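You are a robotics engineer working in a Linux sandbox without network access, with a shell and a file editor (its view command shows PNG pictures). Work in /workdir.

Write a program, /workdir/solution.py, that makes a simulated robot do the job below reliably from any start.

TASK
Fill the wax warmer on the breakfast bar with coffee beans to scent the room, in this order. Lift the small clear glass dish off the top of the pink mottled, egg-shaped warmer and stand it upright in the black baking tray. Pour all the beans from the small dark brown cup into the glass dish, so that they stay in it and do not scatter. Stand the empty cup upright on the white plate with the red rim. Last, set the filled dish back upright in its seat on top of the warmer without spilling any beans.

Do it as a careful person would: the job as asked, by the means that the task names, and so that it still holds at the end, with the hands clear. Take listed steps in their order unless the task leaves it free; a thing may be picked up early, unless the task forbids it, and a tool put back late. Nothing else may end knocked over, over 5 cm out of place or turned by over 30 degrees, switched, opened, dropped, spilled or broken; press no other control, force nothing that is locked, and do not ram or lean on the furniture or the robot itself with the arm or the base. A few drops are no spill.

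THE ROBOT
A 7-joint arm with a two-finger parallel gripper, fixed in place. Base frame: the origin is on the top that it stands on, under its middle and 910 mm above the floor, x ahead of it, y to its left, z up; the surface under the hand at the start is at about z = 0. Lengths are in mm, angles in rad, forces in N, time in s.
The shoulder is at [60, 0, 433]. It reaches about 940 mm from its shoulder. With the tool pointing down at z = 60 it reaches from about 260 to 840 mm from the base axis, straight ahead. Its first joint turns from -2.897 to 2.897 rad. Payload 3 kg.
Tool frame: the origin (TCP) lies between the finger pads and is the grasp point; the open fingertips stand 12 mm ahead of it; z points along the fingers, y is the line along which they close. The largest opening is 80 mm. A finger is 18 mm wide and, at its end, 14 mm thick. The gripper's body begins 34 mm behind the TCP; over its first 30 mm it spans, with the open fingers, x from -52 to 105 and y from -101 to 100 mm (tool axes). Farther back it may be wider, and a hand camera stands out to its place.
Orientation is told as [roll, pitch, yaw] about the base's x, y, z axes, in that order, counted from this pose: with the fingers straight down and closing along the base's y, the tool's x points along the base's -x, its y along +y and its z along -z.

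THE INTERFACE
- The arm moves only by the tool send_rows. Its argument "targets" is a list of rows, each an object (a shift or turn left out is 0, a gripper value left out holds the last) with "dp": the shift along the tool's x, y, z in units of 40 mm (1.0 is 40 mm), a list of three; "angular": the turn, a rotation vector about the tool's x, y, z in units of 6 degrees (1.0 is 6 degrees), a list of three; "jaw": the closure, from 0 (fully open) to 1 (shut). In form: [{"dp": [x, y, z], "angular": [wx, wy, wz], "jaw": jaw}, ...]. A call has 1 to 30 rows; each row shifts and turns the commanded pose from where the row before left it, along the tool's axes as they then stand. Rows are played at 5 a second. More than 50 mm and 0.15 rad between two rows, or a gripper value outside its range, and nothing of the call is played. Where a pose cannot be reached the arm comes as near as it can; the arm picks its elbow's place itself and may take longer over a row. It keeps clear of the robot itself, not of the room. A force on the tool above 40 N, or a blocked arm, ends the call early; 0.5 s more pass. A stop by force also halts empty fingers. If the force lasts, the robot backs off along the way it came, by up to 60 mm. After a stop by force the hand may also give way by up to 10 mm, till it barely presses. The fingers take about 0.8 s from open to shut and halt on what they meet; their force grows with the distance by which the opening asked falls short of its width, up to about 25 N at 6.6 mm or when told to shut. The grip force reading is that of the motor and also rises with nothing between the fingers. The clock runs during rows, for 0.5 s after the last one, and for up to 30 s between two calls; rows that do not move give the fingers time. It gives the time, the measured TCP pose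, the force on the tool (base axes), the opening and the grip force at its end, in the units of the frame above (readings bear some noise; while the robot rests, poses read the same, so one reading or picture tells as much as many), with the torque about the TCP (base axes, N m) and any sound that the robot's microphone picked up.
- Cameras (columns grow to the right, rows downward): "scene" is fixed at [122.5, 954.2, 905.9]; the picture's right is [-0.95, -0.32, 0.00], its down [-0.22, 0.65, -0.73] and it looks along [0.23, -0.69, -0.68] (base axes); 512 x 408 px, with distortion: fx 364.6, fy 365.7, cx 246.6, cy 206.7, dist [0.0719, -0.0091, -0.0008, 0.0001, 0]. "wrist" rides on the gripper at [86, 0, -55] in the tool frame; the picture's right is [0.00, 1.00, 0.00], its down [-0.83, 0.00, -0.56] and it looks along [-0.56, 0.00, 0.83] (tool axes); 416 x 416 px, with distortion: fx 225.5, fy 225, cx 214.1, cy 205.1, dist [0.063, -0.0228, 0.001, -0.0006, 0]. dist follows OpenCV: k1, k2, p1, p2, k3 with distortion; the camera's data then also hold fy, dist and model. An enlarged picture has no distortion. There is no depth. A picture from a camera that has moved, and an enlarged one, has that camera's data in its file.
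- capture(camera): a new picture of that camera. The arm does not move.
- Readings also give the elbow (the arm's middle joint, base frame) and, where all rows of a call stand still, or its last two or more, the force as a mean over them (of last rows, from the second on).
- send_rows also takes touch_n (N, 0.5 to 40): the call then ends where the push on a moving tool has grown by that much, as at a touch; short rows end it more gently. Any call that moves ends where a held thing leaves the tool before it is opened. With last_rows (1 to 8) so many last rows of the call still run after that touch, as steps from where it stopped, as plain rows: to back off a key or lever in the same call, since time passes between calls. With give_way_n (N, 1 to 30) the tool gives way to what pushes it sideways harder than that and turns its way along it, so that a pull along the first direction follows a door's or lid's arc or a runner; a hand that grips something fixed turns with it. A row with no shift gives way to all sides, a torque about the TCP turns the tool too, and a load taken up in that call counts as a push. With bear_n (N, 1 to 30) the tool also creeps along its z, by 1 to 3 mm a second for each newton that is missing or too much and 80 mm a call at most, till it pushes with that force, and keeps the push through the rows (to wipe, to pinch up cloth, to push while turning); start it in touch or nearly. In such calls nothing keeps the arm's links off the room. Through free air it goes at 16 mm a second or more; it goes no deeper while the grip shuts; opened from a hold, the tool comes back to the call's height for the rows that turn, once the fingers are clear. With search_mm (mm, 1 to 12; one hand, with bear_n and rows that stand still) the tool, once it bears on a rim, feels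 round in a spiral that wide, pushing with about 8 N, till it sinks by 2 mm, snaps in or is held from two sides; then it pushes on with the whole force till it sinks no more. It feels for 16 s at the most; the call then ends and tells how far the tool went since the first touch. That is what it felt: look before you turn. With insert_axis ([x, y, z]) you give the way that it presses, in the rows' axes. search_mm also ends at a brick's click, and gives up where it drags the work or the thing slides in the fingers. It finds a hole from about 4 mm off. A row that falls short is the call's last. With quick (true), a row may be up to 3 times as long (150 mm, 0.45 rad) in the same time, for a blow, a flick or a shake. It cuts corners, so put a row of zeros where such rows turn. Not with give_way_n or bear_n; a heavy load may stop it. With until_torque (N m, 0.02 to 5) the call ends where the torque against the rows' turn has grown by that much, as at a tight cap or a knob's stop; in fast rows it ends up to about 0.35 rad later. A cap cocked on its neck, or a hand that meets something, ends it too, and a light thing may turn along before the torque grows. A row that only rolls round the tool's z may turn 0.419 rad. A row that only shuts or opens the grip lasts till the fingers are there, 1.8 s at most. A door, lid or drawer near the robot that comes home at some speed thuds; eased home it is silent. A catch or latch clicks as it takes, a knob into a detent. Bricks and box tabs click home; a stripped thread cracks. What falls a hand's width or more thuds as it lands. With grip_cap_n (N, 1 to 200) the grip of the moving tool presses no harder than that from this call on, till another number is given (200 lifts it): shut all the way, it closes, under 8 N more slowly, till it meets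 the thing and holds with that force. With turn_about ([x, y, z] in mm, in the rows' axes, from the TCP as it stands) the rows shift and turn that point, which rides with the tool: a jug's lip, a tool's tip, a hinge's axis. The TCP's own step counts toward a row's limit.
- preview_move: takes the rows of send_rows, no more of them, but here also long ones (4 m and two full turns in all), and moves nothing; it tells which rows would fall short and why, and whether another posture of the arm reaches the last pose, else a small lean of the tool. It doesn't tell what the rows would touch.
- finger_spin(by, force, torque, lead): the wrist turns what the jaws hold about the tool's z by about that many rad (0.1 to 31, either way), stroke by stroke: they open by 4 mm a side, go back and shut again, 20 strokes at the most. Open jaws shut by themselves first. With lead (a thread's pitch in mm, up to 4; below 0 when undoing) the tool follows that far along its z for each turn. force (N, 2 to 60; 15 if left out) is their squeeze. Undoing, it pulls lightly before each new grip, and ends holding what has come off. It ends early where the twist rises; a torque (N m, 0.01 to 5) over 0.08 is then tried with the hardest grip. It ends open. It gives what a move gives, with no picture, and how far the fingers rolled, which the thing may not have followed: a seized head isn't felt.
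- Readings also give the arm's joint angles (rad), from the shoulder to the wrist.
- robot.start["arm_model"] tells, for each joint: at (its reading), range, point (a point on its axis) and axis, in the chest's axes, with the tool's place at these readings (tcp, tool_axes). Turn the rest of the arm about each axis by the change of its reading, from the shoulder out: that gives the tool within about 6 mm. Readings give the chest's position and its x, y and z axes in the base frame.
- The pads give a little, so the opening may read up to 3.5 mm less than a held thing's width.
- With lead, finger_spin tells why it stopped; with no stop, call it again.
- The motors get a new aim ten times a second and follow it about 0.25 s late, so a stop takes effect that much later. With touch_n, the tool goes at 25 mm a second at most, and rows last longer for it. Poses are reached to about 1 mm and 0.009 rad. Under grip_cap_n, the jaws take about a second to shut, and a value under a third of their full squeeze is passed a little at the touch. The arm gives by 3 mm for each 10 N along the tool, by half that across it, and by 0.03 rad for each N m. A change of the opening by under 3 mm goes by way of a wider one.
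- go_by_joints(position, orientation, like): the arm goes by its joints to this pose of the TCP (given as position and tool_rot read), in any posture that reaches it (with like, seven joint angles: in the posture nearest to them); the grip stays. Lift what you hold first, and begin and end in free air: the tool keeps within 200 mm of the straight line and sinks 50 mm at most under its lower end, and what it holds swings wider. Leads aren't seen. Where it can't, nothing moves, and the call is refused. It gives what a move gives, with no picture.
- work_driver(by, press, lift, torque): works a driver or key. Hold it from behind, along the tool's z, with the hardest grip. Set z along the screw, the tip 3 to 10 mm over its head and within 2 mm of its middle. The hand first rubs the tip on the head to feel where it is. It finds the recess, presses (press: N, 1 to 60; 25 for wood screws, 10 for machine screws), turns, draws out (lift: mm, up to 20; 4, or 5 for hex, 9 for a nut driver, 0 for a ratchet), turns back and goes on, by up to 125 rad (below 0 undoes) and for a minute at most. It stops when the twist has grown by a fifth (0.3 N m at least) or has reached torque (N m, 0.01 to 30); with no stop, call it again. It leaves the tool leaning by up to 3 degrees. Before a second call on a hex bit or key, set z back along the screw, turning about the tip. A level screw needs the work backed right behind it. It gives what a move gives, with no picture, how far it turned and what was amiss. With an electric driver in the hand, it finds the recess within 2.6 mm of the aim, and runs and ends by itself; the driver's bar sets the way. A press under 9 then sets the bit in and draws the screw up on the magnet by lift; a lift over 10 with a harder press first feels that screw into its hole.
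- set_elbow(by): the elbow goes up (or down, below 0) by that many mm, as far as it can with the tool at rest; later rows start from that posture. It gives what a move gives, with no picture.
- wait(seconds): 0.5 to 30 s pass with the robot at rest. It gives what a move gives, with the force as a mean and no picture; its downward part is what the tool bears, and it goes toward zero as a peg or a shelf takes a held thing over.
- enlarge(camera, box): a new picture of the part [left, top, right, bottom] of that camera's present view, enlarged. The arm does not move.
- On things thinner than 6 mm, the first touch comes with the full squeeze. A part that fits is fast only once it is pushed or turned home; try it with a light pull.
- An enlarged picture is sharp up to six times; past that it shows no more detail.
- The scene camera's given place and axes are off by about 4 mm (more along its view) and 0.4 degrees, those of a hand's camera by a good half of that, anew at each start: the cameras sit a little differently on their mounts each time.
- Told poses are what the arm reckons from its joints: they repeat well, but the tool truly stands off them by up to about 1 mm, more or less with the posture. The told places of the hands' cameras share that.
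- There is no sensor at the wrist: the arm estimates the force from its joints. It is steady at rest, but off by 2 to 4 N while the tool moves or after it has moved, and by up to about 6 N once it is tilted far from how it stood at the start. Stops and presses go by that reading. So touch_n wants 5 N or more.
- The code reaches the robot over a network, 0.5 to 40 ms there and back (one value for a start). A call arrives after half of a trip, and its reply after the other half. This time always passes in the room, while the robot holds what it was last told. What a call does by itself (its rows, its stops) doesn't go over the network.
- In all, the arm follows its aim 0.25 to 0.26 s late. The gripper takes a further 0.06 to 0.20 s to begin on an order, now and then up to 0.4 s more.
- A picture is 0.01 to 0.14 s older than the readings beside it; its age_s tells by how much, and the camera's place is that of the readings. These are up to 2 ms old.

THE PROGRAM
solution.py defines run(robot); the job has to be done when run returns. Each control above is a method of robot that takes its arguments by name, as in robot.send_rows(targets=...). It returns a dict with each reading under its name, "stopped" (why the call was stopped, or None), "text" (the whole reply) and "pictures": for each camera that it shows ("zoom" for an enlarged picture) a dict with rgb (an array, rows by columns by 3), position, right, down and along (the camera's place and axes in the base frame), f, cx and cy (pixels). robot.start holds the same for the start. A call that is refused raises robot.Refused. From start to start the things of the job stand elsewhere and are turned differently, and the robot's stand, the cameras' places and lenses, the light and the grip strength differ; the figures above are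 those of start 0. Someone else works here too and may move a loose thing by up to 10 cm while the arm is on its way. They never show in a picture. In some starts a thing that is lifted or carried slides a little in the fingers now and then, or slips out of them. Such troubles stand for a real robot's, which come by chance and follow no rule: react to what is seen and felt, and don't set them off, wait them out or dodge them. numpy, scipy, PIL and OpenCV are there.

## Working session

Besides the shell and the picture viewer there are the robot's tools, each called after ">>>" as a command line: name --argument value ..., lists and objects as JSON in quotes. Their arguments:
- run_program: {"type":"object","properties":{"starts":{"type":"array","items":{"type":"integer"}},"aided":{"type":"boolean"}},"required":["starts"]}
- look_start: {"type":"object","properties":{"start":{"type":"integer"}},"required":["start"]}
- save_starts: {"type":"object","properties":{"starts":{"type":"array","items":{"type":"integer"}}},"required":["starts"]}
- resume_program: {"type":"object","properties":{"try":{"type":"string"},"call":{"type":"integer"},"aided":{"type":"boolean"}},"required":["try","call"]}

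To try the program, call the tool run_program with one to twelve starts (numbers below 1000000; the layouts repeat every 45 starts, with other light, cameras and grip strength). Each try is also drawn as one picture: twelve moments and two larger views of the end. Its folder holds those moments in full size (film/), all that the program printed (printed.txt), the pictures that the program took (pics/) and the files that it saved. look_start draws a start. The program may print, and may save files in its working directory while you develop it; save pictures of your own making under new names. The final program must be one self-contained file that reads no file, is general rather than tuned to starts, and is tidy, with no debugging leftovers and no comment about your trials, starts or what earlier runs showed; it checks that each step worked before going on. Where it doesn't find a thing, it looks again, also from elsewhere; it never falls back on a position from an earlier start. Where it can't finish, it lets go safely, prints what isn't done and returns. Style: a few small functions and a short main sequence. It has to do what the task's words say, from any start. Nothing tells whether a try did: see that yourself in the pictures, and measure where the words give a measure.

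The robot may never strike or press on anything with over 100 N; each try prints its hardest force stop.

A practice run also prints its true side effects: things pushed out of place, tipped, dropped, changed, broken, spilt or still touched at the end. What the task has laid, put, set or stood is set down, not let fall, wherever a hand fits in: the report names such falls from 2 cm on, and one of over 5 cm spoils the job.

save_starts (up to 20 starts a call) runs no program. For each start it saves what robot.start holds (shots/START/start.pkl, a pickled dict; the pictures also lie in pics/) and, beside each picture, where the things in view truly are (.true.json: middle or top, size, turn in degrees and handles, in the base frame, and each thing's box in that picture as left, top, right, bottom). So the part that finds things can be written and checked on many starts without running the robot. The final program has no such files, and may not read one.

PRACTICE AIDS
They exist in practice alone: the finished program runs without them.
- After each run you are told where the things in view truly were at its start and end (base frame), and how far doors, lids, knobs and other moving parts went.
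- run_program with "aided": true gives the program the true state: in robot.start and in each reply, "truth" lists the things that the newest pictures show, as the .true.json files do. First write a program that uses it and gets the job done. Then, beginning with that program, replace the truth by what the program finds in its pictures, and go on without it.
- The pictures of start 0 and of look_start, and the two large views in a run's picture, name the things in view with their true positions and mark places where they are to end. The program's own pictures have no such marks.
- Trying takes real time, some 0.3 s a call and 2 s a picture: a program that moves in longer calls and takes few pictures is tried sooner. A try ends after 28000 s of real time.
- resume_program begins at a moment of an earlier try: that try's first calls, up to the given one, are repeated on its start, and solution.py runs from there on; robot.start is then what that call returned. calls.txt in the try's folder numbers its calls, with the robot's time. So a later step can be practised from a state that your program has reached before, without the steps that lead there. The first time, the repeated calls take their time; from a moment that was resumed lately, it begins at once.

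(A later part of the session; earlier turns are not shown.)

```bash
cd /workdir && sed -n '/^# -* the robot and the counter/,$p' solution.py | sed -n '68,450p'; grep -n -B3 "outlines in pictures" solution.py
```

```text
    def elbow_swing(self):
        return abs(self.reading["joint angles"][2])

    def begin(self, routes, counter, close_to=None, dislikes=0):
        """Picks the safest of the routes, travels to its first pose and gives its index."""
        if 0.5 < self.elbow_swing() < TWISTED:
            with suppress(self.robot.Refused):
                self._note(self.robot.set_elbow(by=300), self.pose)
        detours = [(0,), (150,), (270,), (380,), (300, 0.4)]
        whole = np.array([[self.pose, raised_to(self.pose, *detour), raised_to(route[0], *detour), *route]
                          for detour in detours for route in routes])
        on_the_way = [(np.r_[HAND, self.load()], counter.blocks(self.held))]
        at_work = [(HAND, counter.blocks(self.held, close_to)),
                   (self.load(), counter.blocks(self.held, close_to, "counter", "tray", "plate"))]
        watches = [on_the_way] * 3 + [at_work] * (len(routes[0]) - 1)
        costs = route_costs(self.robot.start["arm_model"], self.reading["joint angles"], whole, watches)
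        if self.held:  # things are rather carried low
            dislikes = dislikes + np.array([[detour[0] / 1000] for detour in detours])
        for index in np.argsort((costs.reshape(len(detours), -1) + dislikes).ravel())[:40]:
            if costs[index] < TOUCHING and self.reaches(whole[index, 1:]):
                self.go(*whole[index, 1:4], step=25 if self.held else 45)
                return index % len(routes)
        raise Failed("the arm has no clear way")

    def withdraw(self, counter):
        """Draws the hand up and in, which also untwists the arm."""
        angles = bearing(self.pose) + np.array([0, 0.5, -0.5])
        self.begin([[high_pose(angle, out, 450)] for angle in angles for out in (340, 400)], counter)


class Counter:
    """Where the things were last seen."""

    def __init__(self):
        self.feet, self.yaws, self.dish_supports = {}, {}, cycle(["tray", "warmer"])
        self.fixtures = {"counter": block(STAND, 0, 5000, berth=15), "column": block(SHOULDER, 480, 85, berth=25),
                         "stand": block(STAND, STAND_H, half=STAND_HALF, berth=20)}

    def place_on(self, support):
        """The middle of a support, or a little off it where the robot's stand is in the way."""
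        middle, (wanted, most) = self.feet[support][:2], CLEAR_OF_STAND[support]
        away = middle - np.clip(middle, STAND - STAND_HALF, STAND + STAND_HALF)
        gap = max(np.linalg.norm(away), 1)
        return at_height(middle + away / gap * np.clip(wanted - gap, 0, most), FLOORS[support])

    def landing(self, point):
        """Where a thing above the point comes to stand."""
        offset = {name: (point - self.feet[name]) @ leaning(self.yaws[name], 0)[:, :2] for name in FLOORS}
        over = {"tray": (np.abs(offset["tray"]) < TRAY_HALF).all(), "plate": np.hypot(*offset["plate"]) < PLATE_R,
                "warmer": np.hypot(*offset["warmer"]) < SEAT_R}
        return at_height(point, max(FLOORS[name] * over[name] for name in FLOORS))

    def occupied(self, name, foot):
        """Whether another round thing, whose rim could pass for this one's, stands at the foot."""
        others = self.feet.keys() - {name, "tray", "plate"}
        return name not in FLOORS and any(np.linalg.norm(self.feet[other] - foot) < 65 for other in others)

    def update(self, name, picture, slack=0):
        """Looks for a thing's rim near its last place; tells how far it has moved, or None if it does not show."""
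        last = self.feet[name]
        step = np.linalg.norm(picture["position"] - last - RIMS[name][0, 0, 2] * UP) / picture["f"] * 2.5
        near, far = (sighting(name, picture, last, span, step) for span in (12, 130))
        has_moved = far[0] > max(near[0] + CLEARER, 0.32) and not self.occupied(name, far[1])
        score, foot, yaw = far if has_moved else near
        if score < (CLEARLY_IN_TRAY if last[2] == TRAY_FLOOR else CLEARLY[name]):
            return None
        if np.linalg.norm(foot - last) >= slack:
            self.feet[name], self.yaws[name] = foot if name in FLOORS else self.landing(foot), yaw
        return np.linalg.norm(self.feet[name] - last)

    def blocks(self, *without):
        sizes = {"warmer": (WARMER_H - 10, WARMER_R, 20), "dish": (DISH_H, DISH_R, 15), "cup": (CUP_H, CUP_R, 30),
                 "plate": (PLATE_H, PLATE_R, 10), "mug": (MUG_H, 2 * MUG_R, 25), "tray": (TRAY_H, 0, 8)}
        blocks = dict(self.fixtures)
        for name, foot in self.feet.items():
            height, radius, berth = sizes[name]
            blocks[name] = block(foot, foot[2] + height, radius, TRAY_HALF * (name == "tray"), self.yaws[name], berth)
        return [blocks[name] for name in blocks if name not in without]


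# ---------------------------------------------------------------- looking

VIEW_DISTANCE = {"warmer": 175, "dish": 120, "cup": 170, "plate": 300, "tray": 330}


def survey(arm, counter, names=("warmer", "plate", "tray", "cup", "mug"), ruled_out=()):
    """Searches the whole counter for things, with the fixed camera and from high above."""
    pictures, missing = [], list(names)
    for bearings, height in (((-1.1, 0, 1.1), 500), ((1.7, 0.55, -0.55, -1.7), 420)):
        pictures.append(arm.picture("scene"))
        for angle in bearings:
            arm.begin([[high_pose(angle, out, height, -0.15)] for out in (350, 300)], counter)
            pictures.append(arm.picture())
        pictures.append(arm.picture("scene"))
        for name in list(missing):
            taken = [foot for other, foot in counter.feet.items() if other != name] if name == "mug" else ruled_out
            if found := search(name, pictures, taken):
                counter.feet[name], counter.yaws[name] = found
                missing.remove(name)
        if set(missing) <= {"mug"}:
            counter.fixtures["wall"] = wall_behind(counter.feet["warmer"], pictures)
            return
    raise Failed(f"not found: {', '.join(missing)}")


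def look_down_on(arm, counter, name, farther=1):
    """Brings the hand camera over a thing's last place and tells how far it has moved, or None."""
    if arm.elbow_swing() >= TWISTED:
        arm.withdraw(counter)
    rim = counter.feet[name] + RIMS[name][0, 0, 2] * UP
    angles = [(bearing(rim) + heading, tilt, 0) for heading in HEADINGS for tilt in (-0.75, -0.38, 0, 0.3)]
    arm.begin([[view_pose(rim, a, 0.38, farther * VIEW_DISTANCE[name])] for a in angles], counter,
              dislikes=[2 * abs(a[1] + 0.38) for a in angles])
    return counter.update(name, arm.picture())


def seen_from_above(arm, counter, name):
    """Whether a thing shows near its last place, from close by or higher up; a new place is looked at twice."""
    last = counter.feet[name]
    for farther in (1, 2):
        moved = look_down_on(arm, counter, name, farther)
        if moved is not None and moved >= 20:
            moved = look_down_on(arm, counter, name)
        if moved is None:
            counter.feet[name] = last
        elif moved < 20:
            return True
    return False


def look_elsewhere(arm, counter, name, ruled_out=()):
    """Finds a rough place for a missing thing. Glass does not show from afar, so the dish's supports are tried."""
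    if name == "dish":
        support = next(counter.dish_supports)
        locate(arm, counter, support)
        counter.feet["dish"] = counter.place_on(support)
    else:
        survey(arm, counter, [name], ruled_out)


def locate(arm, counter, name):
    """Finds a thing exactly. A place that a search gave in vain is left out of the next search."""
    in_vain = []
    for _ in range(4):
        if seen_from_above(arm, counter, name):
            return
        in_vain.append(counter.feet[name])
        look_elsewhere(arm, counter, name, in_vain[1:])
    raise Failed(f"the {name} is not to be seen standing upright")


def seen_on(arm, counter, name, support):
    """Whether the thing is seen to stand in the middle of the support."""
    locate(arm, counter, name)
    return np.linalg.norm(counter.feet[name] - counter.place_on(support)) <= LEEWAY[support]


def find_things(arm, counter):
    survey(arm, counter)
    counter.feet["dish"], counter.yaws["dish"] = counter.place_on("warmer"), 0.0
    locate(arm, counter, "warmer")
    counter.feet["dish"] = counter.place_on("warmer")


def seen_ahead(arm, counter, name):
    """Whether the thing stands just ahead of the open fingers; its place is then refined."""
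    picture, foot, frame = arm.picture(), counter.feet[name], leaning(arm.pose[3], 0)
    outline = silhouette(name, picture, foot, frame)
    (move, score), (_, rival) = (fit_outline(picture, outline, foot, [span, span, 1, 0, 0, 0], [1, 1], frame)
                                 for span in (3, 16))
    if score < max(CLEARLY[name], rival - CLEARER):
        return False
    counter.feet[name] = foot + frame @ at_height(move, 0) / 2
    return True


# ---------------------------------------------------------------- handling

def backed_off(name, pose):
    """The pose from which the fingers close in on a thing, and to which they leave it."""
    return shifted(pose, 55 * UP - 55 * direction(pose[3]) * (name == "cup"))


def landing_route(name, end):
    """The hand comes down to the pose in which the held thing stands, and leaves it."""
    return [shifted(end, 45 * UP), end, backed_off(name, end)]


def let_go(arm, name):
    arm.held = None
    arm.jaws(OPENING[name])
    arm.go(backed_off(name, arm.pose), step=15)


def reach_for(arm, counter, name, support):
    """Brings the open fingers near a thing, for a grip that also suits the support, and gives that grip."""
    grips = DISH_GRIPS if name == "dish" else [CUP_GRIP]
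    choices = [(grip, heading) for grip in grips for heading in HEADINGS]
    dislikes = np.array([abs(grip[4]) for grip, _ in choices])
    for _ in range(4):
        locate(arm, counter, name)
        foot, goal, routes = counter.feet[name], counter.place_on(support), []
        for grip, heading in choices:
            pose = grip_pose(grip, foot, bearing(foot) + heading)
            end = grip_pose(grip, goal, bearing(goal) + heading)
            onward = [raised_to(pose, 240), raised_to(end, 240), end] if name == "dish" else []
            routes.append([backed_off(name, pose), pose, *onward])
        arm.jaws(OPENING[name])
        grip, tried = choices[arm.begin(routes, counter, name, dislikes)]
        if seen_ahead(arm, counter, name):
            return grip
        dislikes += [2 * (abs(heading - tried) < 0.3) for _, heading in choices]
    look_elsewhere(arm, counter, name)
    raise Failed(f"the {name} is not where it was seen")


def pick_up(arm, counter, name, support):
    grip = reach_for(arm, counter, name, support)
    arm.go(grip_pose(grip, counter.feet[name], arm.pose[3]), step=8, touch_n=9)
    arm.jaws(0)
    if not arm.grips(name):
        let_go(arm, name)
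        raise Failed(f"the fingers missed the {name}")
    arm.held, arm.grip = name, grip
    if counter.feet[name][2] == TRAY_FLOOR:  # the tray's edge may lie under the robot's stand
        counter.feet[name] = (counter.feet[name] + 2 * counter.place_on("tray")) / 3
    arm.go(grip_pose(grip, counter.feet[name] + 38 * UP, arm.pose[3]), step=10)
    arm.check_grip()
    if arm.grip[2] > grip[2] + 10:
        raise Failed(f"the {name} slid to the fingertips")


def set_down(arm, counter, place):
    """Lowers the held thing onto a place below it till it is felt to stand, and lets go."""
    name, heading, on_seat = arm.held, arm.pose[3], place[2] == WARMER_H
    arm.go(grip_pose(arm.grip, place + 35 * UP, heading), step=30)
    if not on_seat:  # seen through the glass, the seat's edges pass for the dish's
        arm.check_grip()
    goal = grip_pose(arm.grip, place, heading)
    arm.go(shifted(goal, 24 * UP), step=10)
    for _ in range(3):
        height = arm.pose[2]
        touched = arm.play(eased(arm.pose, shifted(goal, -12 * UP), 3, 0.1), touch_n=5.5)
        if not goal[2] + 4 < arm.pose[2] < height - 2:
            break
    if not touched or (arm.pose[2] > goal[2] + 10 and not on_seat):
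        raise Failed(f"the {name} finds no level footing")
    counter.feet[name] = place
    let_go(arm, name)


def carry_over(arm, counter, support):
    """Brings the held thing above a support, with the support in the hand camera's view."""
    ahead = {"dish": 0.24, "cup": 0.05}[arm.held]
    for farther in (1, 1, 1.4, 1):
        place = counter.place_on(support)
        ends = [grip_pose(arm.grip, place, bearing(place) + heading) for heading in HEADINGS]
        arm.begin([[view_pose(place, end[3:], ahead, farther * VIEW_DISTANCE[support]), *landing_route(arm.held, end)]
                   for end in ends], counter, support)
        moved = counter.update(support, arm.picture(), slack=7)  # this slanting view is the less exact
        if moved is None:
            counter.update(support, arm.picture("scene"))
        elif moved < 20:
            return
    raise Failed(f"the {support} is not where it was seen")


def stand_on(arm, counter, name, support):
    """Stands the dish or the cup in the middle of a support and sees that it stands there."""
    if not arm.held:
        locate(arm, counter, support)
        pick_up(arm, counter, name, support)
    carry_over(arm, counter, support)
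    set_down(arm, counter, counter.place_on(support))
    if support != "warmer":  # the seat is hidden now
        locate(arm, counter, support)
    if not seen_on(arm, counter, name, support):
        raise Failed(f"the {name} does not stand in the middle of the {support}")


# ---------------------------------------------------------------- pouring

def pouring_pose(grip, dish, heading, degrees):
    """The pose that tips the cup by so many degrees with its lip low over the near half of the dish."""
    gap = np.interp(degrees, [65, 90, 114, 126], [24, 10, 8, 16])
    lip = dish + (DISH_H + gap) * UP - 18 * direction(heading)
    return grip_pose(grip, lip, heading, np.radians(degrees), (CUP_R, 0, CUP_H))


def pouring_route(grip, dish, heading, side, carried):
    """The cup arrives on one side of the dish, tipped by carried degrees, tips short of pouring, and pours."""
    poses = [pouring_pose(grip, dish, heading, degrees) for degrees in (65, 95, 126)]
    beside = shifted(poses[0], leaning(heading, 0) @ (55, 102 * side, 25))
    return [beside + [0, 0, 0, 0, np.radians(65 - carried), 0], beside, *poses]


def line_up(arm, counter):
    """Carries the cup beside the dish, as upright as the arm allows, and sees the dish from there."""
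    blind_side = 0
    for _ in range(3):
        dish = counter.feet["dish"]
        choices = list(product(bearing(dish) + HEADINGS, {1, -1} - {blind_side}, (0, 30, 65)))
        routes = [pouring_route(arm.grip, dish, *choice) for choice in choices]
        index = arm.begin(routes, counter, "dish", [carried / 100 for _, _, carried in choices])
        arm.go(routes[index][1])
        arm.check_grip()
        moved = counter.update("dish", arm.picture())
        if moved is not None and moved < 8:
            return
        blind_side = choices[index][1] if moved is None else 0
    raise Failed("the dish is not where it was seen")


def holds_beans(picture, dish):
    """Whether most of the dish's floor is darker than its wall."""
    grey, floor = picture["rgb"].mean(2), np.stack(np.mgrid[-20:21, -20:21, 8:9], -1)[:, :, 0]
    wall = np.median(sample(picture, grey, dish + ring(DISH_R - 4, DISH_H - 6)))
    return (sample(picture, grey, dish + floor) < 0.6 * wall).mean() > 0.5


def pour(arm, counter):
    """Empties the cup into the dish and sees that the dish's floor is then dark with beans."""
    if arm.held != "cup":
        if arm.held or not seen_on(arm, counter, "dish", "tray"):
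            stand_on(arm, counter, "dish", "tray")
        pick_up(arm, counter, "cup", "plate")
    line_up(arm, counter)
    dish, beside = counter.feet["dish"], arm.pose

    def tip(degrees):
        if stopped := arm.play([pouring_pose(arm.grip, dish, beside[3], d) for d in degrees]):
            arm.go(shifted(pouring_pose(arm.grip, dish, beside[3], 65), 20 * UP))
            raise Failed(f"the cup could not be tipped ({stopped})")

    arm.go(pouring_pose(arm.grip, dish, beside[3], 65), step=25)
    tip(np.arange(65, 93, 3))
    arm.check_grip()
    tip(np.r_[92:100:2, 100:120, 120:127:2, [126] * 6])
    tip(np.arange(125, 64, -4))
    arm.go(beside, step=25)
    if not holds_beans(arm.picture(), dish):
        raise Failed("no beans show in the dish")


# ---------------------------------------------------------------- the job

def put_back(arm, counter):
    """Frees the hand: what it holds is stood back where it was taken from, and what it lost is noted."""
    if arm.held and not arm.grips(arm.held):
        counter.feet[arm.held] = counter.landing(arm.pose[:3] - leaning(arm.pose[3], 0) @ arm.grip[:3])
        let_go(arm, arm.held)
    arm.go(shifted(arm.pose, 30 * UP), step=15)
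    if arm.held:
        foot = counter.feet[arm.held]
        ends = [grip_pose(arm.grip, foot, bearing(foot) + heading) for heading in HEADINGS]
        arm.begin([landing_route(arm.held, end) for end in ends], counter, "warmer" if foot[2] == WARMER_H else None)
        set_down(arm, counter, foot)


def attempt(arm, counter, step, *arguments):
    """Tries a step a few times and tells whether it worked."""
    for _ in range(5):
        try:
            step(arm, counter, *arguments)
            return True
        except (Failed, arm.robot.Refused) as trouble:
            print(f"Trouble: {trouble}.")
        try:
            put_back(arm, counter)
        except (Failed, arm.robot.Refused) as trouble:
            print(f"Trouble in freeing the hand: {trouble}.")
    return False


def give_up(arm, counter):
    """Lowers whatever is still held till it touches, lets go and draws the hand clear."""
    with suppress(Failed, arm.robot.Refused):
        if arm.held:
            arm.go(np.r_[arm.pose[:4], arm.grip[4:]])
            arm.play(eased(arm.pose, shifted(arm.pose, -arm.pose[2] * UP), 5, 0.1), touch_n=5.5)
            let_go(arm, arm.held)
        arm.withdraw(counter)
204-            travel = travel + np.linalg.norm(joints - before, axis=1) * (0.03 + 0.1 * np.minimum(now, 2))
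205-    return worst + travel
206-
207:# ---------------------------------------------------------------- outlines in pictures
```

```bash
cd /workdir && cat mk.sh && head -5 src/vision.py && tail -5 src/motion.py && wc -l solution.py
```

```text
cat src/head.py src/motion.py src/vision.py src/arm.py src/job.py > solution.py
[ "$1" = d ] && cat src/debug.py >> solution.py
python3 -m py_compile solution.py; wc -l solution.py; date

# ---------------------------------------------------------------- outlines in pictures

def project(picture, points):
    """The columns and rows at which points show; those far out of view come out far outside."""
            before, (joints, miss) = joints, follow(model, joints, poses)
            now = strain(model, joints, watch) + 2 * miss
            worst = np.maximum(worst, now) if leg else now
            travel = travel + np.linalg.norm(joints - before, axis=1) * (0.03 + 0.1 * np.minimum(now, 2))
    return worst + travel
851 solution.py
```

```bash
cd /workdir && cat solution.py | sed -n 1,430p
```

```text
"""Fill the wax warmer's glass dish with the coffee beans from the brown cup.

Lengths are in mm and angles in rad, in the robot's base frame. A thing's place is its foot,
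the middle of its underside. A pose is [x, y, z, heading, tilt, roll]: the fingers lean by tilt
from straight down toward the heading, hand camera underneath, and roll about the heading.
A grip is the pose of the hand on an upright thing that stands at the origin.
"""
from contextlib import suppress
from itertools import cycle, product

import cv2
import numpy as np
from scipy.spatial.transform import Rotation

UP = np.array([0.0, 0.0, 1.0])

# Radii and heights of the things.
WARMER_R, WARMER_H, SEAT_R = 70, 165, 40
DISH_R, DISH_H = 43, 40
CUP_R, CUP_H = 35, 75
PLATE_R, PLATE_H, PLATE_FLOOR = 95, 24, 9
TRAY_HALF, TRAY_H, TRAY_FLOOR = np.array([150, 110]), 25, 4
MUG_R, MUG_H = 39, 92

# The supports: how high things stand on them, how far from their place they may stand, and
# the gap that this place should keep to the robot's stand, with how far it may shift for that.
FLOORS = {"tray": TRAY_FLOOR, "plate": PLATE_FLOOR, "warmer": WARMER_H}
LEEWAY = {"tray": 30, "plate": 15, "warmer": 7}
CLEAR_OF_STAND = {"tray": (130, 35), "plate": (70, 22), "warmer": (0, 0)}

# The robot: its shoulder, its stand, and balls (x, y, z, radius in the tool frame) that cover its hand.
SHOULDER = np.array([60.0, 0.0, 433.0])
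STAND, STAND_HALF, STAND_H = np.array([-22, 47]), np.array([175, 175]), 100
TOOL_DOWN = np.diag([-1.0, 1.0, -1.0])
HAND_CAMERA = np.array([86, 0, -55])
HAND = np.array([(0, y, z, r) for y in (-80, -40, 0, 40, 80) for z, r in ((-58, 26), (-110, 36))]
                + [(92, 0, -70, 19), (60, 0, -84, 12), (-40, 0, -61, 16), (-40, 0, -76, 16),
                   (0, 0, -150, 48), (0, 0, -200, 52), (0, 0, -250, 52)])
FINGERS = np.array([(0, y, -5, 18) for y in (-45, -15, 15, 45)])

# The dish is wider than the jaws, so its flared wall is pinched. The cup is held from
# behind and above, so that it pours away from the hand with its lip low over the dish.
DISH_GRIPS = [np.array([0, side * 38.7, DISH_H - 11, 0, tilt, -side * 0.105])
              for side in (1, -1) for tilt in np.radians([-45, -30, -15, 0, 12, 22])]
CUP_GRIP = np.array([-2, 0, CUP_H - 11, 0, np.radians(45), 0])
OPENING = {"dish": 26, "cup": 80}
GRIPPED_WIDTH = {"dish": (1, 11), "cup": (50, 77)}
# How far a thing may shift and turn in the fingers: as they shut, and when it slides.
GRIP_PLAY = {"dish": ([6, 1.5, 3, 0, 0, 0], [12, 1.5, 21, 0, 0, 0]),
             "cup": ([3, 0, 3, 0, 0.06, 0], [12, 0, 21, 0, 0.3, 0])}
HEADINGS = np.radians(np.arange(-120, 226, 15))


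class Failed(Exception):
    """A step of the job did not work."""


# ---------------------------------------------------------------- poses and routes

def direction(heading):
    return np.array([np.cos(heading), np.sin(heading), 0.0])


def bearing(point):
    return np.arctan2(point[1] - SHOULDER[1], point[0] - SHOULDER[0])


def at_height(point, z):
    return np.array([point[0], point[1], z], float)


def shifted(pose, shift):
    return np.r_[pose[:3] + shift, pose[3:]]


def raised_to(pose, z, pull=0.0):
    """The pose lifted to at least z, and pulled by a share toward the middle of the arm's reach."""
    out = np.hypot(*(pose[:2] - SHOULDER[:2]))
    return shifted(pose, UP * max(0.0, z - pose[2]) + pull * (500 - out) * direction(bearing(pose)))


def high_pose(angle, out, height, tilt=0.0):
    """A pose high over the counter that faces away from the robot."""
    return np.r_[at_height(SHOULDER + out * direction(angle), height), angle, tilt, 0]


def axes(pose):
    """The tool's axes as columns, for one pose or many."""
    angles = np.asarray(pose)[..., [3, 5, 4]] * [1, 1, -1]
    return Rotation.from_euler("ZXY", angles).as_matrix() @ TOOL_DOWN


def leaning(heading, lean):
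    """The axes of a thing that leans toward a heading."""
    return Rotation.from_euler("ZY", [heading, lean]).as_matrix()


def grip_pose(grip, place, heading, lean=0.0, point=(0, 0, 0)):
    """The pose in which the gripped thing has its foot, or another point of it, at the place."""
    return np.r_[place + leaning(heading, lean) @ (grip[:3] - point), heading, grip[4] - lean, grip[5]]


def view_pose(point, angles, ahead, distance):
    """The pose in which the hand camera sees the point at a distance, by an angle ahead of the tool's axis."""
    pose = np.r_[point, angles]
    return shifted(pose, -axes(pose) @ (HAND_CAMERA + distance * np.array([-np.sin(ahead), 0, np.cos(ahead)])))


def between(a, b, shares):
    """Poses on the way from a to b; the way curves round the robot's column."""
    ends = np.array([np.r_[np.hypot(*(p[:2] - SHOULDER[:2])), bearing(p), p[2:]] for p in (a, b)])
    way = ends[0] + np.outer(shares, ends[1] - ends[0])
    way[:, :2] = SHOULDER[:2] + way[:, :1] * np.c_[np.cos(way[:, 1]), np.sin(way[:, 1])]
    return way


def eased(a, b, step, turn):
    """Poses from a to b that start and end gently, at most step and turn apart."""
    way = between(a, b, np.linspace(0, 1, 9))
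    length = 8 * np.linalg.norm(np.diff(way[:, :3], axis=0), axis=1).max()
    count = int(np.ceil(1.6 * max(length / step, np.abs(b - a)[3:].sum() / turn, 0.5)))
    return between(a, b, 0.5 - 0.5 * np.cos(np.pi * np.arange(1, count + 1) / count))


def rows_along(poses):
    frames = axes(poses)
    shifts = np.einsum("nji,nj->ni", frames[:-1], np.diff(np.array(poses)[:, :3], axis=0))
    turns = Rotation.from_matrix(frames[:-1].transpose(0, 2, 1) @ frames[1:]).as_rotvec(degrees=True)
    return [{"dp": (s / 40).tolist(), "angular": (t / 6).tolist()} for s, t in zip(shifts, turns)]


# ---------------------------------------------------------------- the arm's model

TOUCHING = 10  # the cost of a route on which the arm would touch something
TWISTED = 1.4  # with the third joint past this angle, raising the elbow would twist the arm further


def forward(model, joints):
    """For many postures: a point on each joint's axis, the axes, the TCP and the tool's axes."""
    turn, shift = np.tile(np.eye(3), (len(joints), 1, 1)), np.tile(UP * SHOULDER[2], (len(joints), 1))
    points, spins = [], []
    for point, axis, angle in zip(np.array(model["point"]), np.array(model["axis"]), (joints - model["at"]).T):
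        points.append(turn @ point + shift)
        spins.append(turn @ axis)
        turn = turn @ Rotation.from_rotvec(np.outer(angle, axis)).as_matrix()
        shift = points[-1] - turn @ point
    tool = turn @ np.array(model["tool_axes"]).T
    return np.stack(points, 1), np.stack(spins, 1), turn @ model["tcp"] + shift, tool


def follow(model, joints, poses):
    """The postures nearest to the given ones that reach the poses, and by how much they miss."""
    goal, (low, high) = axes(poses), np.array(model["range"]).T
    for _ in range(6):
        points, spins, tcp, tool = forward(model, joints)
        miss = np.c_[poses[:, :3] - tcp, 300 * Rotation.from_matrix(goal @ tool.transpose(0, 2, 1)).as_rotvec()]
        effect = np.concatenate([np.cross(spins, tcp[:, None] - points), 300 * spins], 2)
        step = effect @ np.linalg.solve(effect.transpose(0, 2, 1) @ effect + 400 * np.eye(6), miss[..., None])
        joints = np.clip(joints + step[..., 0] / np.maximum(1, np.abs(step).max(1) / 0.3), low, high)
    return joints, np.linalg.norm(miss, axis=1)


def block(centre, height, radius=0, half=(0, 0), yaw=0.0, berth=40):
    """An upright obstacle with a rounded rectangular outline, and the berth to give it."""
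    return np.r_[centre[:2], height, radius, half, yaw, berth]


def room_left(balls, radii, blocks):
    """For each set of balls, the least gap to any block, as a share of that block's berth."""
    x, y, height, radius, half_x, half_y, yaw, berth = np.array(blocks).T
    dx, dy = balls[..., 0, None] - x, balls[..., 1, None] - y
    aside = np.hypot(np.maximum(np.abs(dx * np.cos(yaw) + dy * np.sin(yaw)) - half_x, 0),
                     np.maximum(np.abs(dy * np.cos(yaw) - dx * np.sin(yaw)) - half_y, 0)) - radius
    above = balls[..., 2, None] - height
    gap = np.where((aside > 0) & (above > 0), np.hypot(aside, above), np.maximum(aside, above))
    return ((gap - radii[:, None]) / berth).min((1, 2))


def strain(model, joints, watch):
    """How bad each posture is: near an obstacle, a joint's end or full stretch, or with the elbow far aside."""
    points, _, tcp, tool = forward(model, joints)
    forearm, room = np.linspace(points[:, 5], points[:, 3], 5, axis=1), 1
    for balls, blocks in watch:
        centres = np.concatenate([tcp[:, None] + balls[:, :3] @ tool.transpose(0, 2, 1), forearm], 1)
        room = np.minimum(room, room_left(centres, np.r_[balls[:, 3], [70] * 5], blocks))
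    low, high = np.array(model["range"]).T
    spare = np.minimum(joints - low, high - joints).min(1)
    stretch = np.linalg.norm(points[:, 5] - SHOULDER, axis=1)
    excess = [1 - room, 1 - spare / 0.5, (stretch - 680) / 40, np.abs(joints[:, 2]) - 1]
    return np.array([TOUCHING, 3, 2, 1]) @ np.maximum(excess, 0) ** 2


def route_costs(model, joints, routes, watches):
    """Rates equally long routes; each leg has a watch, a list of balls on the hand with the blocks to miss."""
    joints, worst, travel = np.tile(joints, (len(routes), 1)), 0, 0
    for leg, watch in enumerate(watches):
        change = np.abs(routes[:, leg + 1] - routes[:, leg]).max(0)
        count = int(np.ceil(max(change[:3].max() / 40, change[3:].max() / 0.25, 1)))
        ways = np.array([between(r[leg], r[leg + 1], np.arange(1, count + 1) / count) for r in routes])
        for poses in ways.transpose(1, 0, 2):
            before, (joints, miss) = joints, follow(model, joints, poses)
            now = strain(model, joints, watch) + 2 * miss
            worst = np.maximum(worst, now) if leg else now
            travel = travel + np.linalg.norm(joints - before, axis=1) * (0.03 + 0.1 * np.minimum(now, 2))
    return worst + travel

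# ---------------------------------------------------------------- outlines in pictures

def project(picture, points):
    """The columns and rows at which points show; those far out of view come out far outside."""
    ray = (points - picture["position"]) @ np.array([picture["right"], picture["down"], picture["along"]]).T
    x, y = np.moveaxis(np.clip(ray[..., :2] / np.maximum(ray[..., 2:], 1e-3), -1.6, 1.6), -1, 0)
    k1, k2, p1, p2, k3 = picture.get("dist", np.zeros(5))
    r2 = x * x + y * y
    scale = 1 + r2 * (k1 + r2 * (k2 + r2 * k3)) + 2 * (p1 * y + p2 * x)
    return (picture["cx"] + picture["f"] * (x * scale + p2 * r2),
            picture["cy"] + picture.get("fy", picture["f"]) * (y * scale + p1 * r2))


def sample(picture, image, points):
    """The image's values at a two-dimensional array of points, zero out of view."""
    columns, rows = project(picture, points)
    return cv2.remap(np.float32(image), np.float32(columns), np.float32(rows), cv2.INTER_LINEAR)


def blur(image, sigma):
    return cv2.GaussianBlur(np.float32(image), (0, 0), sigma)


def edge_field(rgb):
    """Each pixel's edge direction as a doubled angle, as long as the edge stands out from its surroundings."""
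    image = np.log(blur(rgb, 0.9) + 15)
    dx, dy = cv2.Scharr(image, -1, 1, 0) / 32, cv2.Scharr(image, -1, 0, 1) / 32
    field = blur(np.dstack([(dy * dy - dx * dx).sum(2), (-2 * dx * dy).sum(2), (dx * dx + dy * dy).sum(2)]), 0.8)
    return field[..., :2] / (field[..., 2] + 0.7 * blur(field[..., 2], 4) + 2e-4)[..., None]


def strokes(corners, per_side=1):
    """A line through the corners, as short strokes with two ends each."""
    corners = np.array(corners, float)
    points = np.linspace(corners[:-1], corners[1:], per_side + 1, axis=1)
    return np.stack([points[:, :-1], points[:, 1:]], 2).reshape(-1, 2, 3)


def ring(radius, z, first=0.0, last=2 * np.pi, count=48):
    return strokes([radius * direction(a) + z * UP for a in np.linspace(first, last, count + 1)])


def fit_outline(picture, outline, origin, spans, steps, frame=np.eye(3)):
    """The shift and turn (six numbers, in the frame's axes) that lay an outline on edges, and how well."""
    field, spans, steps, best = edge_field(picture["rgb"]), np.array(spans, float), np.repeat(steps, 3), 0

    def match(moves):
        turns = frame @ Rotation.from_rotvec(moves[:, 3:]).as_matrix()
        ends = outline.reshape(-1, 3) @ turns.transpose(0, 2, 1) + (origin + moves[:, :3] @ frame.T)[:, None]
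        columns, rows = project(picture, ends)
        angle = 2 * np.arctan2(rows[:, 1::2] - rows[:, ::2], columns[:, 1::2] - columns[:, ::2])
        found = sample(picture, field, (ends[:, ::2] + ends[:, 1::2]) / 2)
        return (found[..., 0] * np.cos(angle) + found[..., 1] * np.sin(angle)).mean(1)

    for _ in range(4):
        counts = np.ceil(spans / steps)
        moves = best + steps * np.stack(np.meshgrid(*[np.arange(-n, n + 1) for n in counts]), -1).reshape(-1, 6)
        scores = np.concatenate([match(part) for part in np.array_split(moves, len(moves) // 1000 + 1)])
        best, spans, steps = moves[scores.argmax()], steps * (spans > 0), steps / 2
    return best, scores.max()


def hand_camera_error(picture, pose):
    """How far the hand camera sits from its told place (tool axes), from where the open fingers show."""
    finger = np.concatenate([strokes([(8.8, 48, 9), (8.8, 48, -6.5)], 12),
                             strokes([(8.8, 47, -6.5), (-8.8, 47, -6.5), (-10, 56.5, -22)], 10),
                             strokes([(8.8, 42, 9), (8.8, 53, 9), (8.8, 53, -6.5)], 6)])
    both = np.concatenate([finger, finger * [1, -1, 1]])
    move, _ = fit_outline(picture, both, pose[:3], [9, 9, 9, 0, 0, 0], [0.8, 1], axes(pose))
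    return -move[:3]


# ---------------------------------------------------------------- finding the things

# The least score of an outline that is really there; that of glass is faint, except against the black tray.
CLEARLY = {"dish": 0.2, "cup": 0.3, "plate": 0.27, "tray": 0.27, "warmer": 0.27}
CLEARLY_IN_TRAY = 0.35
CLEARER = 0.08  # by how much an outline far from its expected place has to beat one near it
CELL = 4
GRID = np.stack(np.mgrid[-340:1100:CELL, -1040:1040:CELL, 0:1], -1)[:, :, 0].astype(float)
RIMS = {
    "warmer": ring(SEAT_R, WARMER_H),
    "dish": ring(DISH_R - 0.5, DISH_H, count=120),
    "cup": ring(CUP_R - 1, CUP_H),
    "plate": np.concatenate([ring(PLATE_R, PLATE_H), ring(PLATE_R - 9, PLATE_H)]),
    "mug": ring(MUG_R - 1, MUG_H),
    "tray": strokes([(*(TRAY_HALF - 3) * c, TRAY_H) for c in ((1, 1), (-1, 1), (-1, -1), (1, -1), (1, 1))], 16)}
PROFILES = {"dish": [(26, 0), (39, 12), (DISH_R - 1, DISH_H)], "cup": [(30, 0), (CUP_R - 0.5, CUP_H)]}


def silhouette(name, picture, foot, frame):
    """The outline and the inner edge of the rim that the dish or the cup shows to a near camera."""
    points = np.concatenate([ring(radius, z, count=72)[:, 0] for radius, z in PROFILES[name]])
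    pixels = np.float32(np.c_[project(picture, foot + points @ frame.T)])
    hull = points[cv2.convexHull(pixels, returnPoints=False)[:, 0]]
    edges = [strokes([a, b], int(np.linalg.norm(b - a) / 4) + 1) for a, b in zip(hull, np.roll(hull, 1, 0))]
    radius, height = PROFILES[name][-1]
    return np.concatenate(edges + [ring(radius - 2.7, height, np.pi / 2, 1.5 * np.pi, 36)] * (name == "dish"))


def around(image, inner, outer):
    """The mean of a top view over a ring about each of its cells."""
    reach = np.hypot(*np.mgrid[-outer:outer + 1:CELL, -outer:outer + 1:CELL])
    kernel = np.float32((reach >= inner) & (reach <= outer))
    return cv2.filter2D(np.float32(image), -1, kernel / kernel.sum())


def likeness(name, picture):
    """For each cell of GRID, how much the colours there look like the thing, from 0 to about 1."""
    height = {"warmer": 85, "cup": CUP_H, "plate": PLATE_H - 2, "tray": TRAY_H / 2, "mug": MUG_H - 20}[name]
    view = sample(picture, blur(picture["rgb"], 0.6) + 1, GRID + height * UP)
    (red, green, blue), grey = np.moveaxis(view, -1, 0), view.mean(2)
    pale = (grey > 95) & (blue > 0.62 * red) & (green > 0.8 * red)
    redness = (red - green) / (red + green + 20)
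    if name == "warmer":
        fleck = redness - blur(redness, 2.5)
        pink = (fleck > 0.03) & (red > 80) & (red > 1.25 * green) & (red < 4 * green)
        pink &= np.abs(green - blue) < 0.55 * (red - green)
        teal = (fleck < -0.05) & (green > 70) & (green > red)
        mottled = (around(pink, 0, 12) > 0.05) & (around(pale, 0, 12) > 0.05) & (red > 80)
        return blur(mottled, 12) * np.minimum(1 + 120 * blur(teal, 12), 2)
    if name == "plate":
        redness *= red > 90
        return around(pale, 0, 72) ** 2 * np.clip(12 * (around(redness, 84, 92) - around(redness, 60, 76)), 0, 1)
    if name == "mug":
        spotted = around(pale & (cv2.erode(grey, np.ones((5, 5))) < 0.7 * grey), 0, 48)
        return np.clip(2.5 * spotted - 1.5 * around(pale, 84, 104), 0, 1)
    if name == "cup":
        inside, rim = around(red, 0, 24), around(red, 31, 36)
        gold = around((red > 25) & (blue < 0.5 * red) & (green > 0.4 * red), 31, 36)
        return np.clip((rim - inside) / (rim + inside + 10), 0, 1) * (0.3 + gold) * (around(grey > 0, 0, 40) > 0.99)
    smooth = blur(np.abs(grey - blur(grey, 2)), 1.5) < 0.04 * grey + 0.3
    return around(smooth & (grey > 5) & (grey < 150) & (blue > 0.52 * red) & (green < 1.1 * red), 0, 96)


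def sighting(name, picture, foot, reach, step):
    """How well the thing's rim shows within reach of a foot, and at which foot and yaw."""
    spans = [reach, reach, 0, 0, 0, np.pi / 2 * (name == "tray")]
    move, score = fit_outline(picture, RIMS[name], foot, spans, [6 if name == "tray" else step, 0.06])
    return score, foot + move[:3], move[5]


def search(name, pictures, taken):
    """The foot and yaw at which most pictures agree on the thing, away from the taken places, or None."""
    likes = np.array([cv2.dilate(likeness(name, picture), np.ones((5, 5))) for picture in pictures])
    total = blur(likes.sum(0), 2) * (np.abs(GRID[..., :2] - STAND) > STAND_HALF).any(2)
    for place in taken:
        total[np.linalg.norm(GRID[..., :2] - place[:2], axis=2) < 110] = 0
    if name == "warmer":  # its pattern tells it apart, and its seat shows only from close by
        return (GRID.reshape(-1, 3)[total.argmax()], 0.0) if total.max() > 1.2 else None
    found, most = None, 0.3
    for _ in range(3):
        cell = np.unravel_index(total.argmax(), total.shape)
        total[np.linalg.norm(GRID - GRID[cell], axis=2) < 110] = 0
        seen = [(like[cell], *sighting(name, picture, GRID[cell], 48, 2))
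                for like, picture in zip(likes, pictures) if like[cell] > 0.15]
        for _, _, foot, yaw in seen:
            support = sum(like * score * np.exp(-np.sum((other - foot) ** 2) / 900) for like, score, other, _ in seen)
            if support > most:
                found, most = (foot, yaw), support
    return found


def wall_behind(warmer, pictures):
    """The cupboard behind the warmer as a block, from where its pale front meets the dark counter."""
    turns, gaps = np.mgrid[-1:1:0.04, 120:300:6].reshape(2, -1, 1)
    facings, along, contrast = bearing(warmer) + turns, np.arange(-220, 221, 10), 0
    for picture in pictures:
        front, back = (sample(picture, picture["rgb"].mean(2) + 10, warmer + np.stack(
            [(gaps + d) * np.cos(facings) - along * np.sin(facings),
             (gaps + d) * np.sin(facings) + along * np.cos(facings), 0 * (gaps + along)], 2)) for d in (-15, 15))
        contrast = contrast + (np.clip(np.log((back + 1) / (front + 1)), -1, 1) * (front * back > 0)).mean(1)
    facing, gap = facings[contrast.argmax(), 0], gaps[contrast.argmax(), 0]
    handles, depth = 40, 200
    return block(warmer + (gap - handles + depth) * direction(facing), 2000, half=(depth, 300), yaw=facing)


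# ---------------------------------------------------------------- the robot and the counter

class Arm:
    """The robot, with its pose and with the thing that it holds and the grip on it."""

    def __init__(self, robot):
        self.robot, self.held, self.grip = robot, None, None
        self._note(robot.start, np.zeros(6))
        self.camera_error = hand_camera_error(robot.start["pictures"]["wrist"], self.pose)

    def _note(self, reply, aim):
        angles = Rotation.from_euler("xyz", reply["tool_rot"]).as_euler("ZXY")[[0, 2, 1]] * [1, -1, 1]
        angles += 2 * np.pi * np.round((aim[3:] - angles) / (2 * np.pi))
        self.reading, self.pose = reply, np.r_[reply["position"], angles]

    def picture(self, camera="wrist"):
        picture = self.robot.capture(camera=camera)["pictures"][camera]
        error = axes(self.pose) @ self.camera_error if camera == "wrist" else 0
        return dict(picture, position=picture["position"] + error)

    def jaws(self, opening):
        self._note(self.robot.send_rows(targets=[{"jaw": 1 - opening / 80}]), self.pose)

    def grips(self, name):
        least, most = GRIPPED_WIDTH[name]
        return least < self.reading["gripper_width"] < most

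    def play(self, poses, **options):
        """Moves through poses, one a row, and tells why the arm stopped early, if it did."""
        for first in range(0, len(poses), 30):
            part = poses[first:first + 30]
            self._note(self.robot.send_rows(targets=rows_along([self.pose, *part]), **options), part[len(part) // 2])
            if self.held and not self.grips(self.held):
                raise Failed(f"the {self.held} slipped out of the fingers")
            if self.reading["stopped"]:
                return self.reading["stopped"]
        return None

    def go(self, *route, step=45, **options):
        """Moves from pose to pose, by at most step mm a row."""
        for pose in route:
            if np.abs((pose - self.pose) * [1, 1, 1, 80, 80, 80]).max() > 1:
                stopped = self.play(eased(self.pose, pose, step, 0.13), **options)
                if stopped or np.linalg.norm(self.pose[:3] - pose[:3]) > 8:
                    raise Failed(f"the hand did not get through ({stopped or 'out of reach'})")

    def check_grip(self):
```

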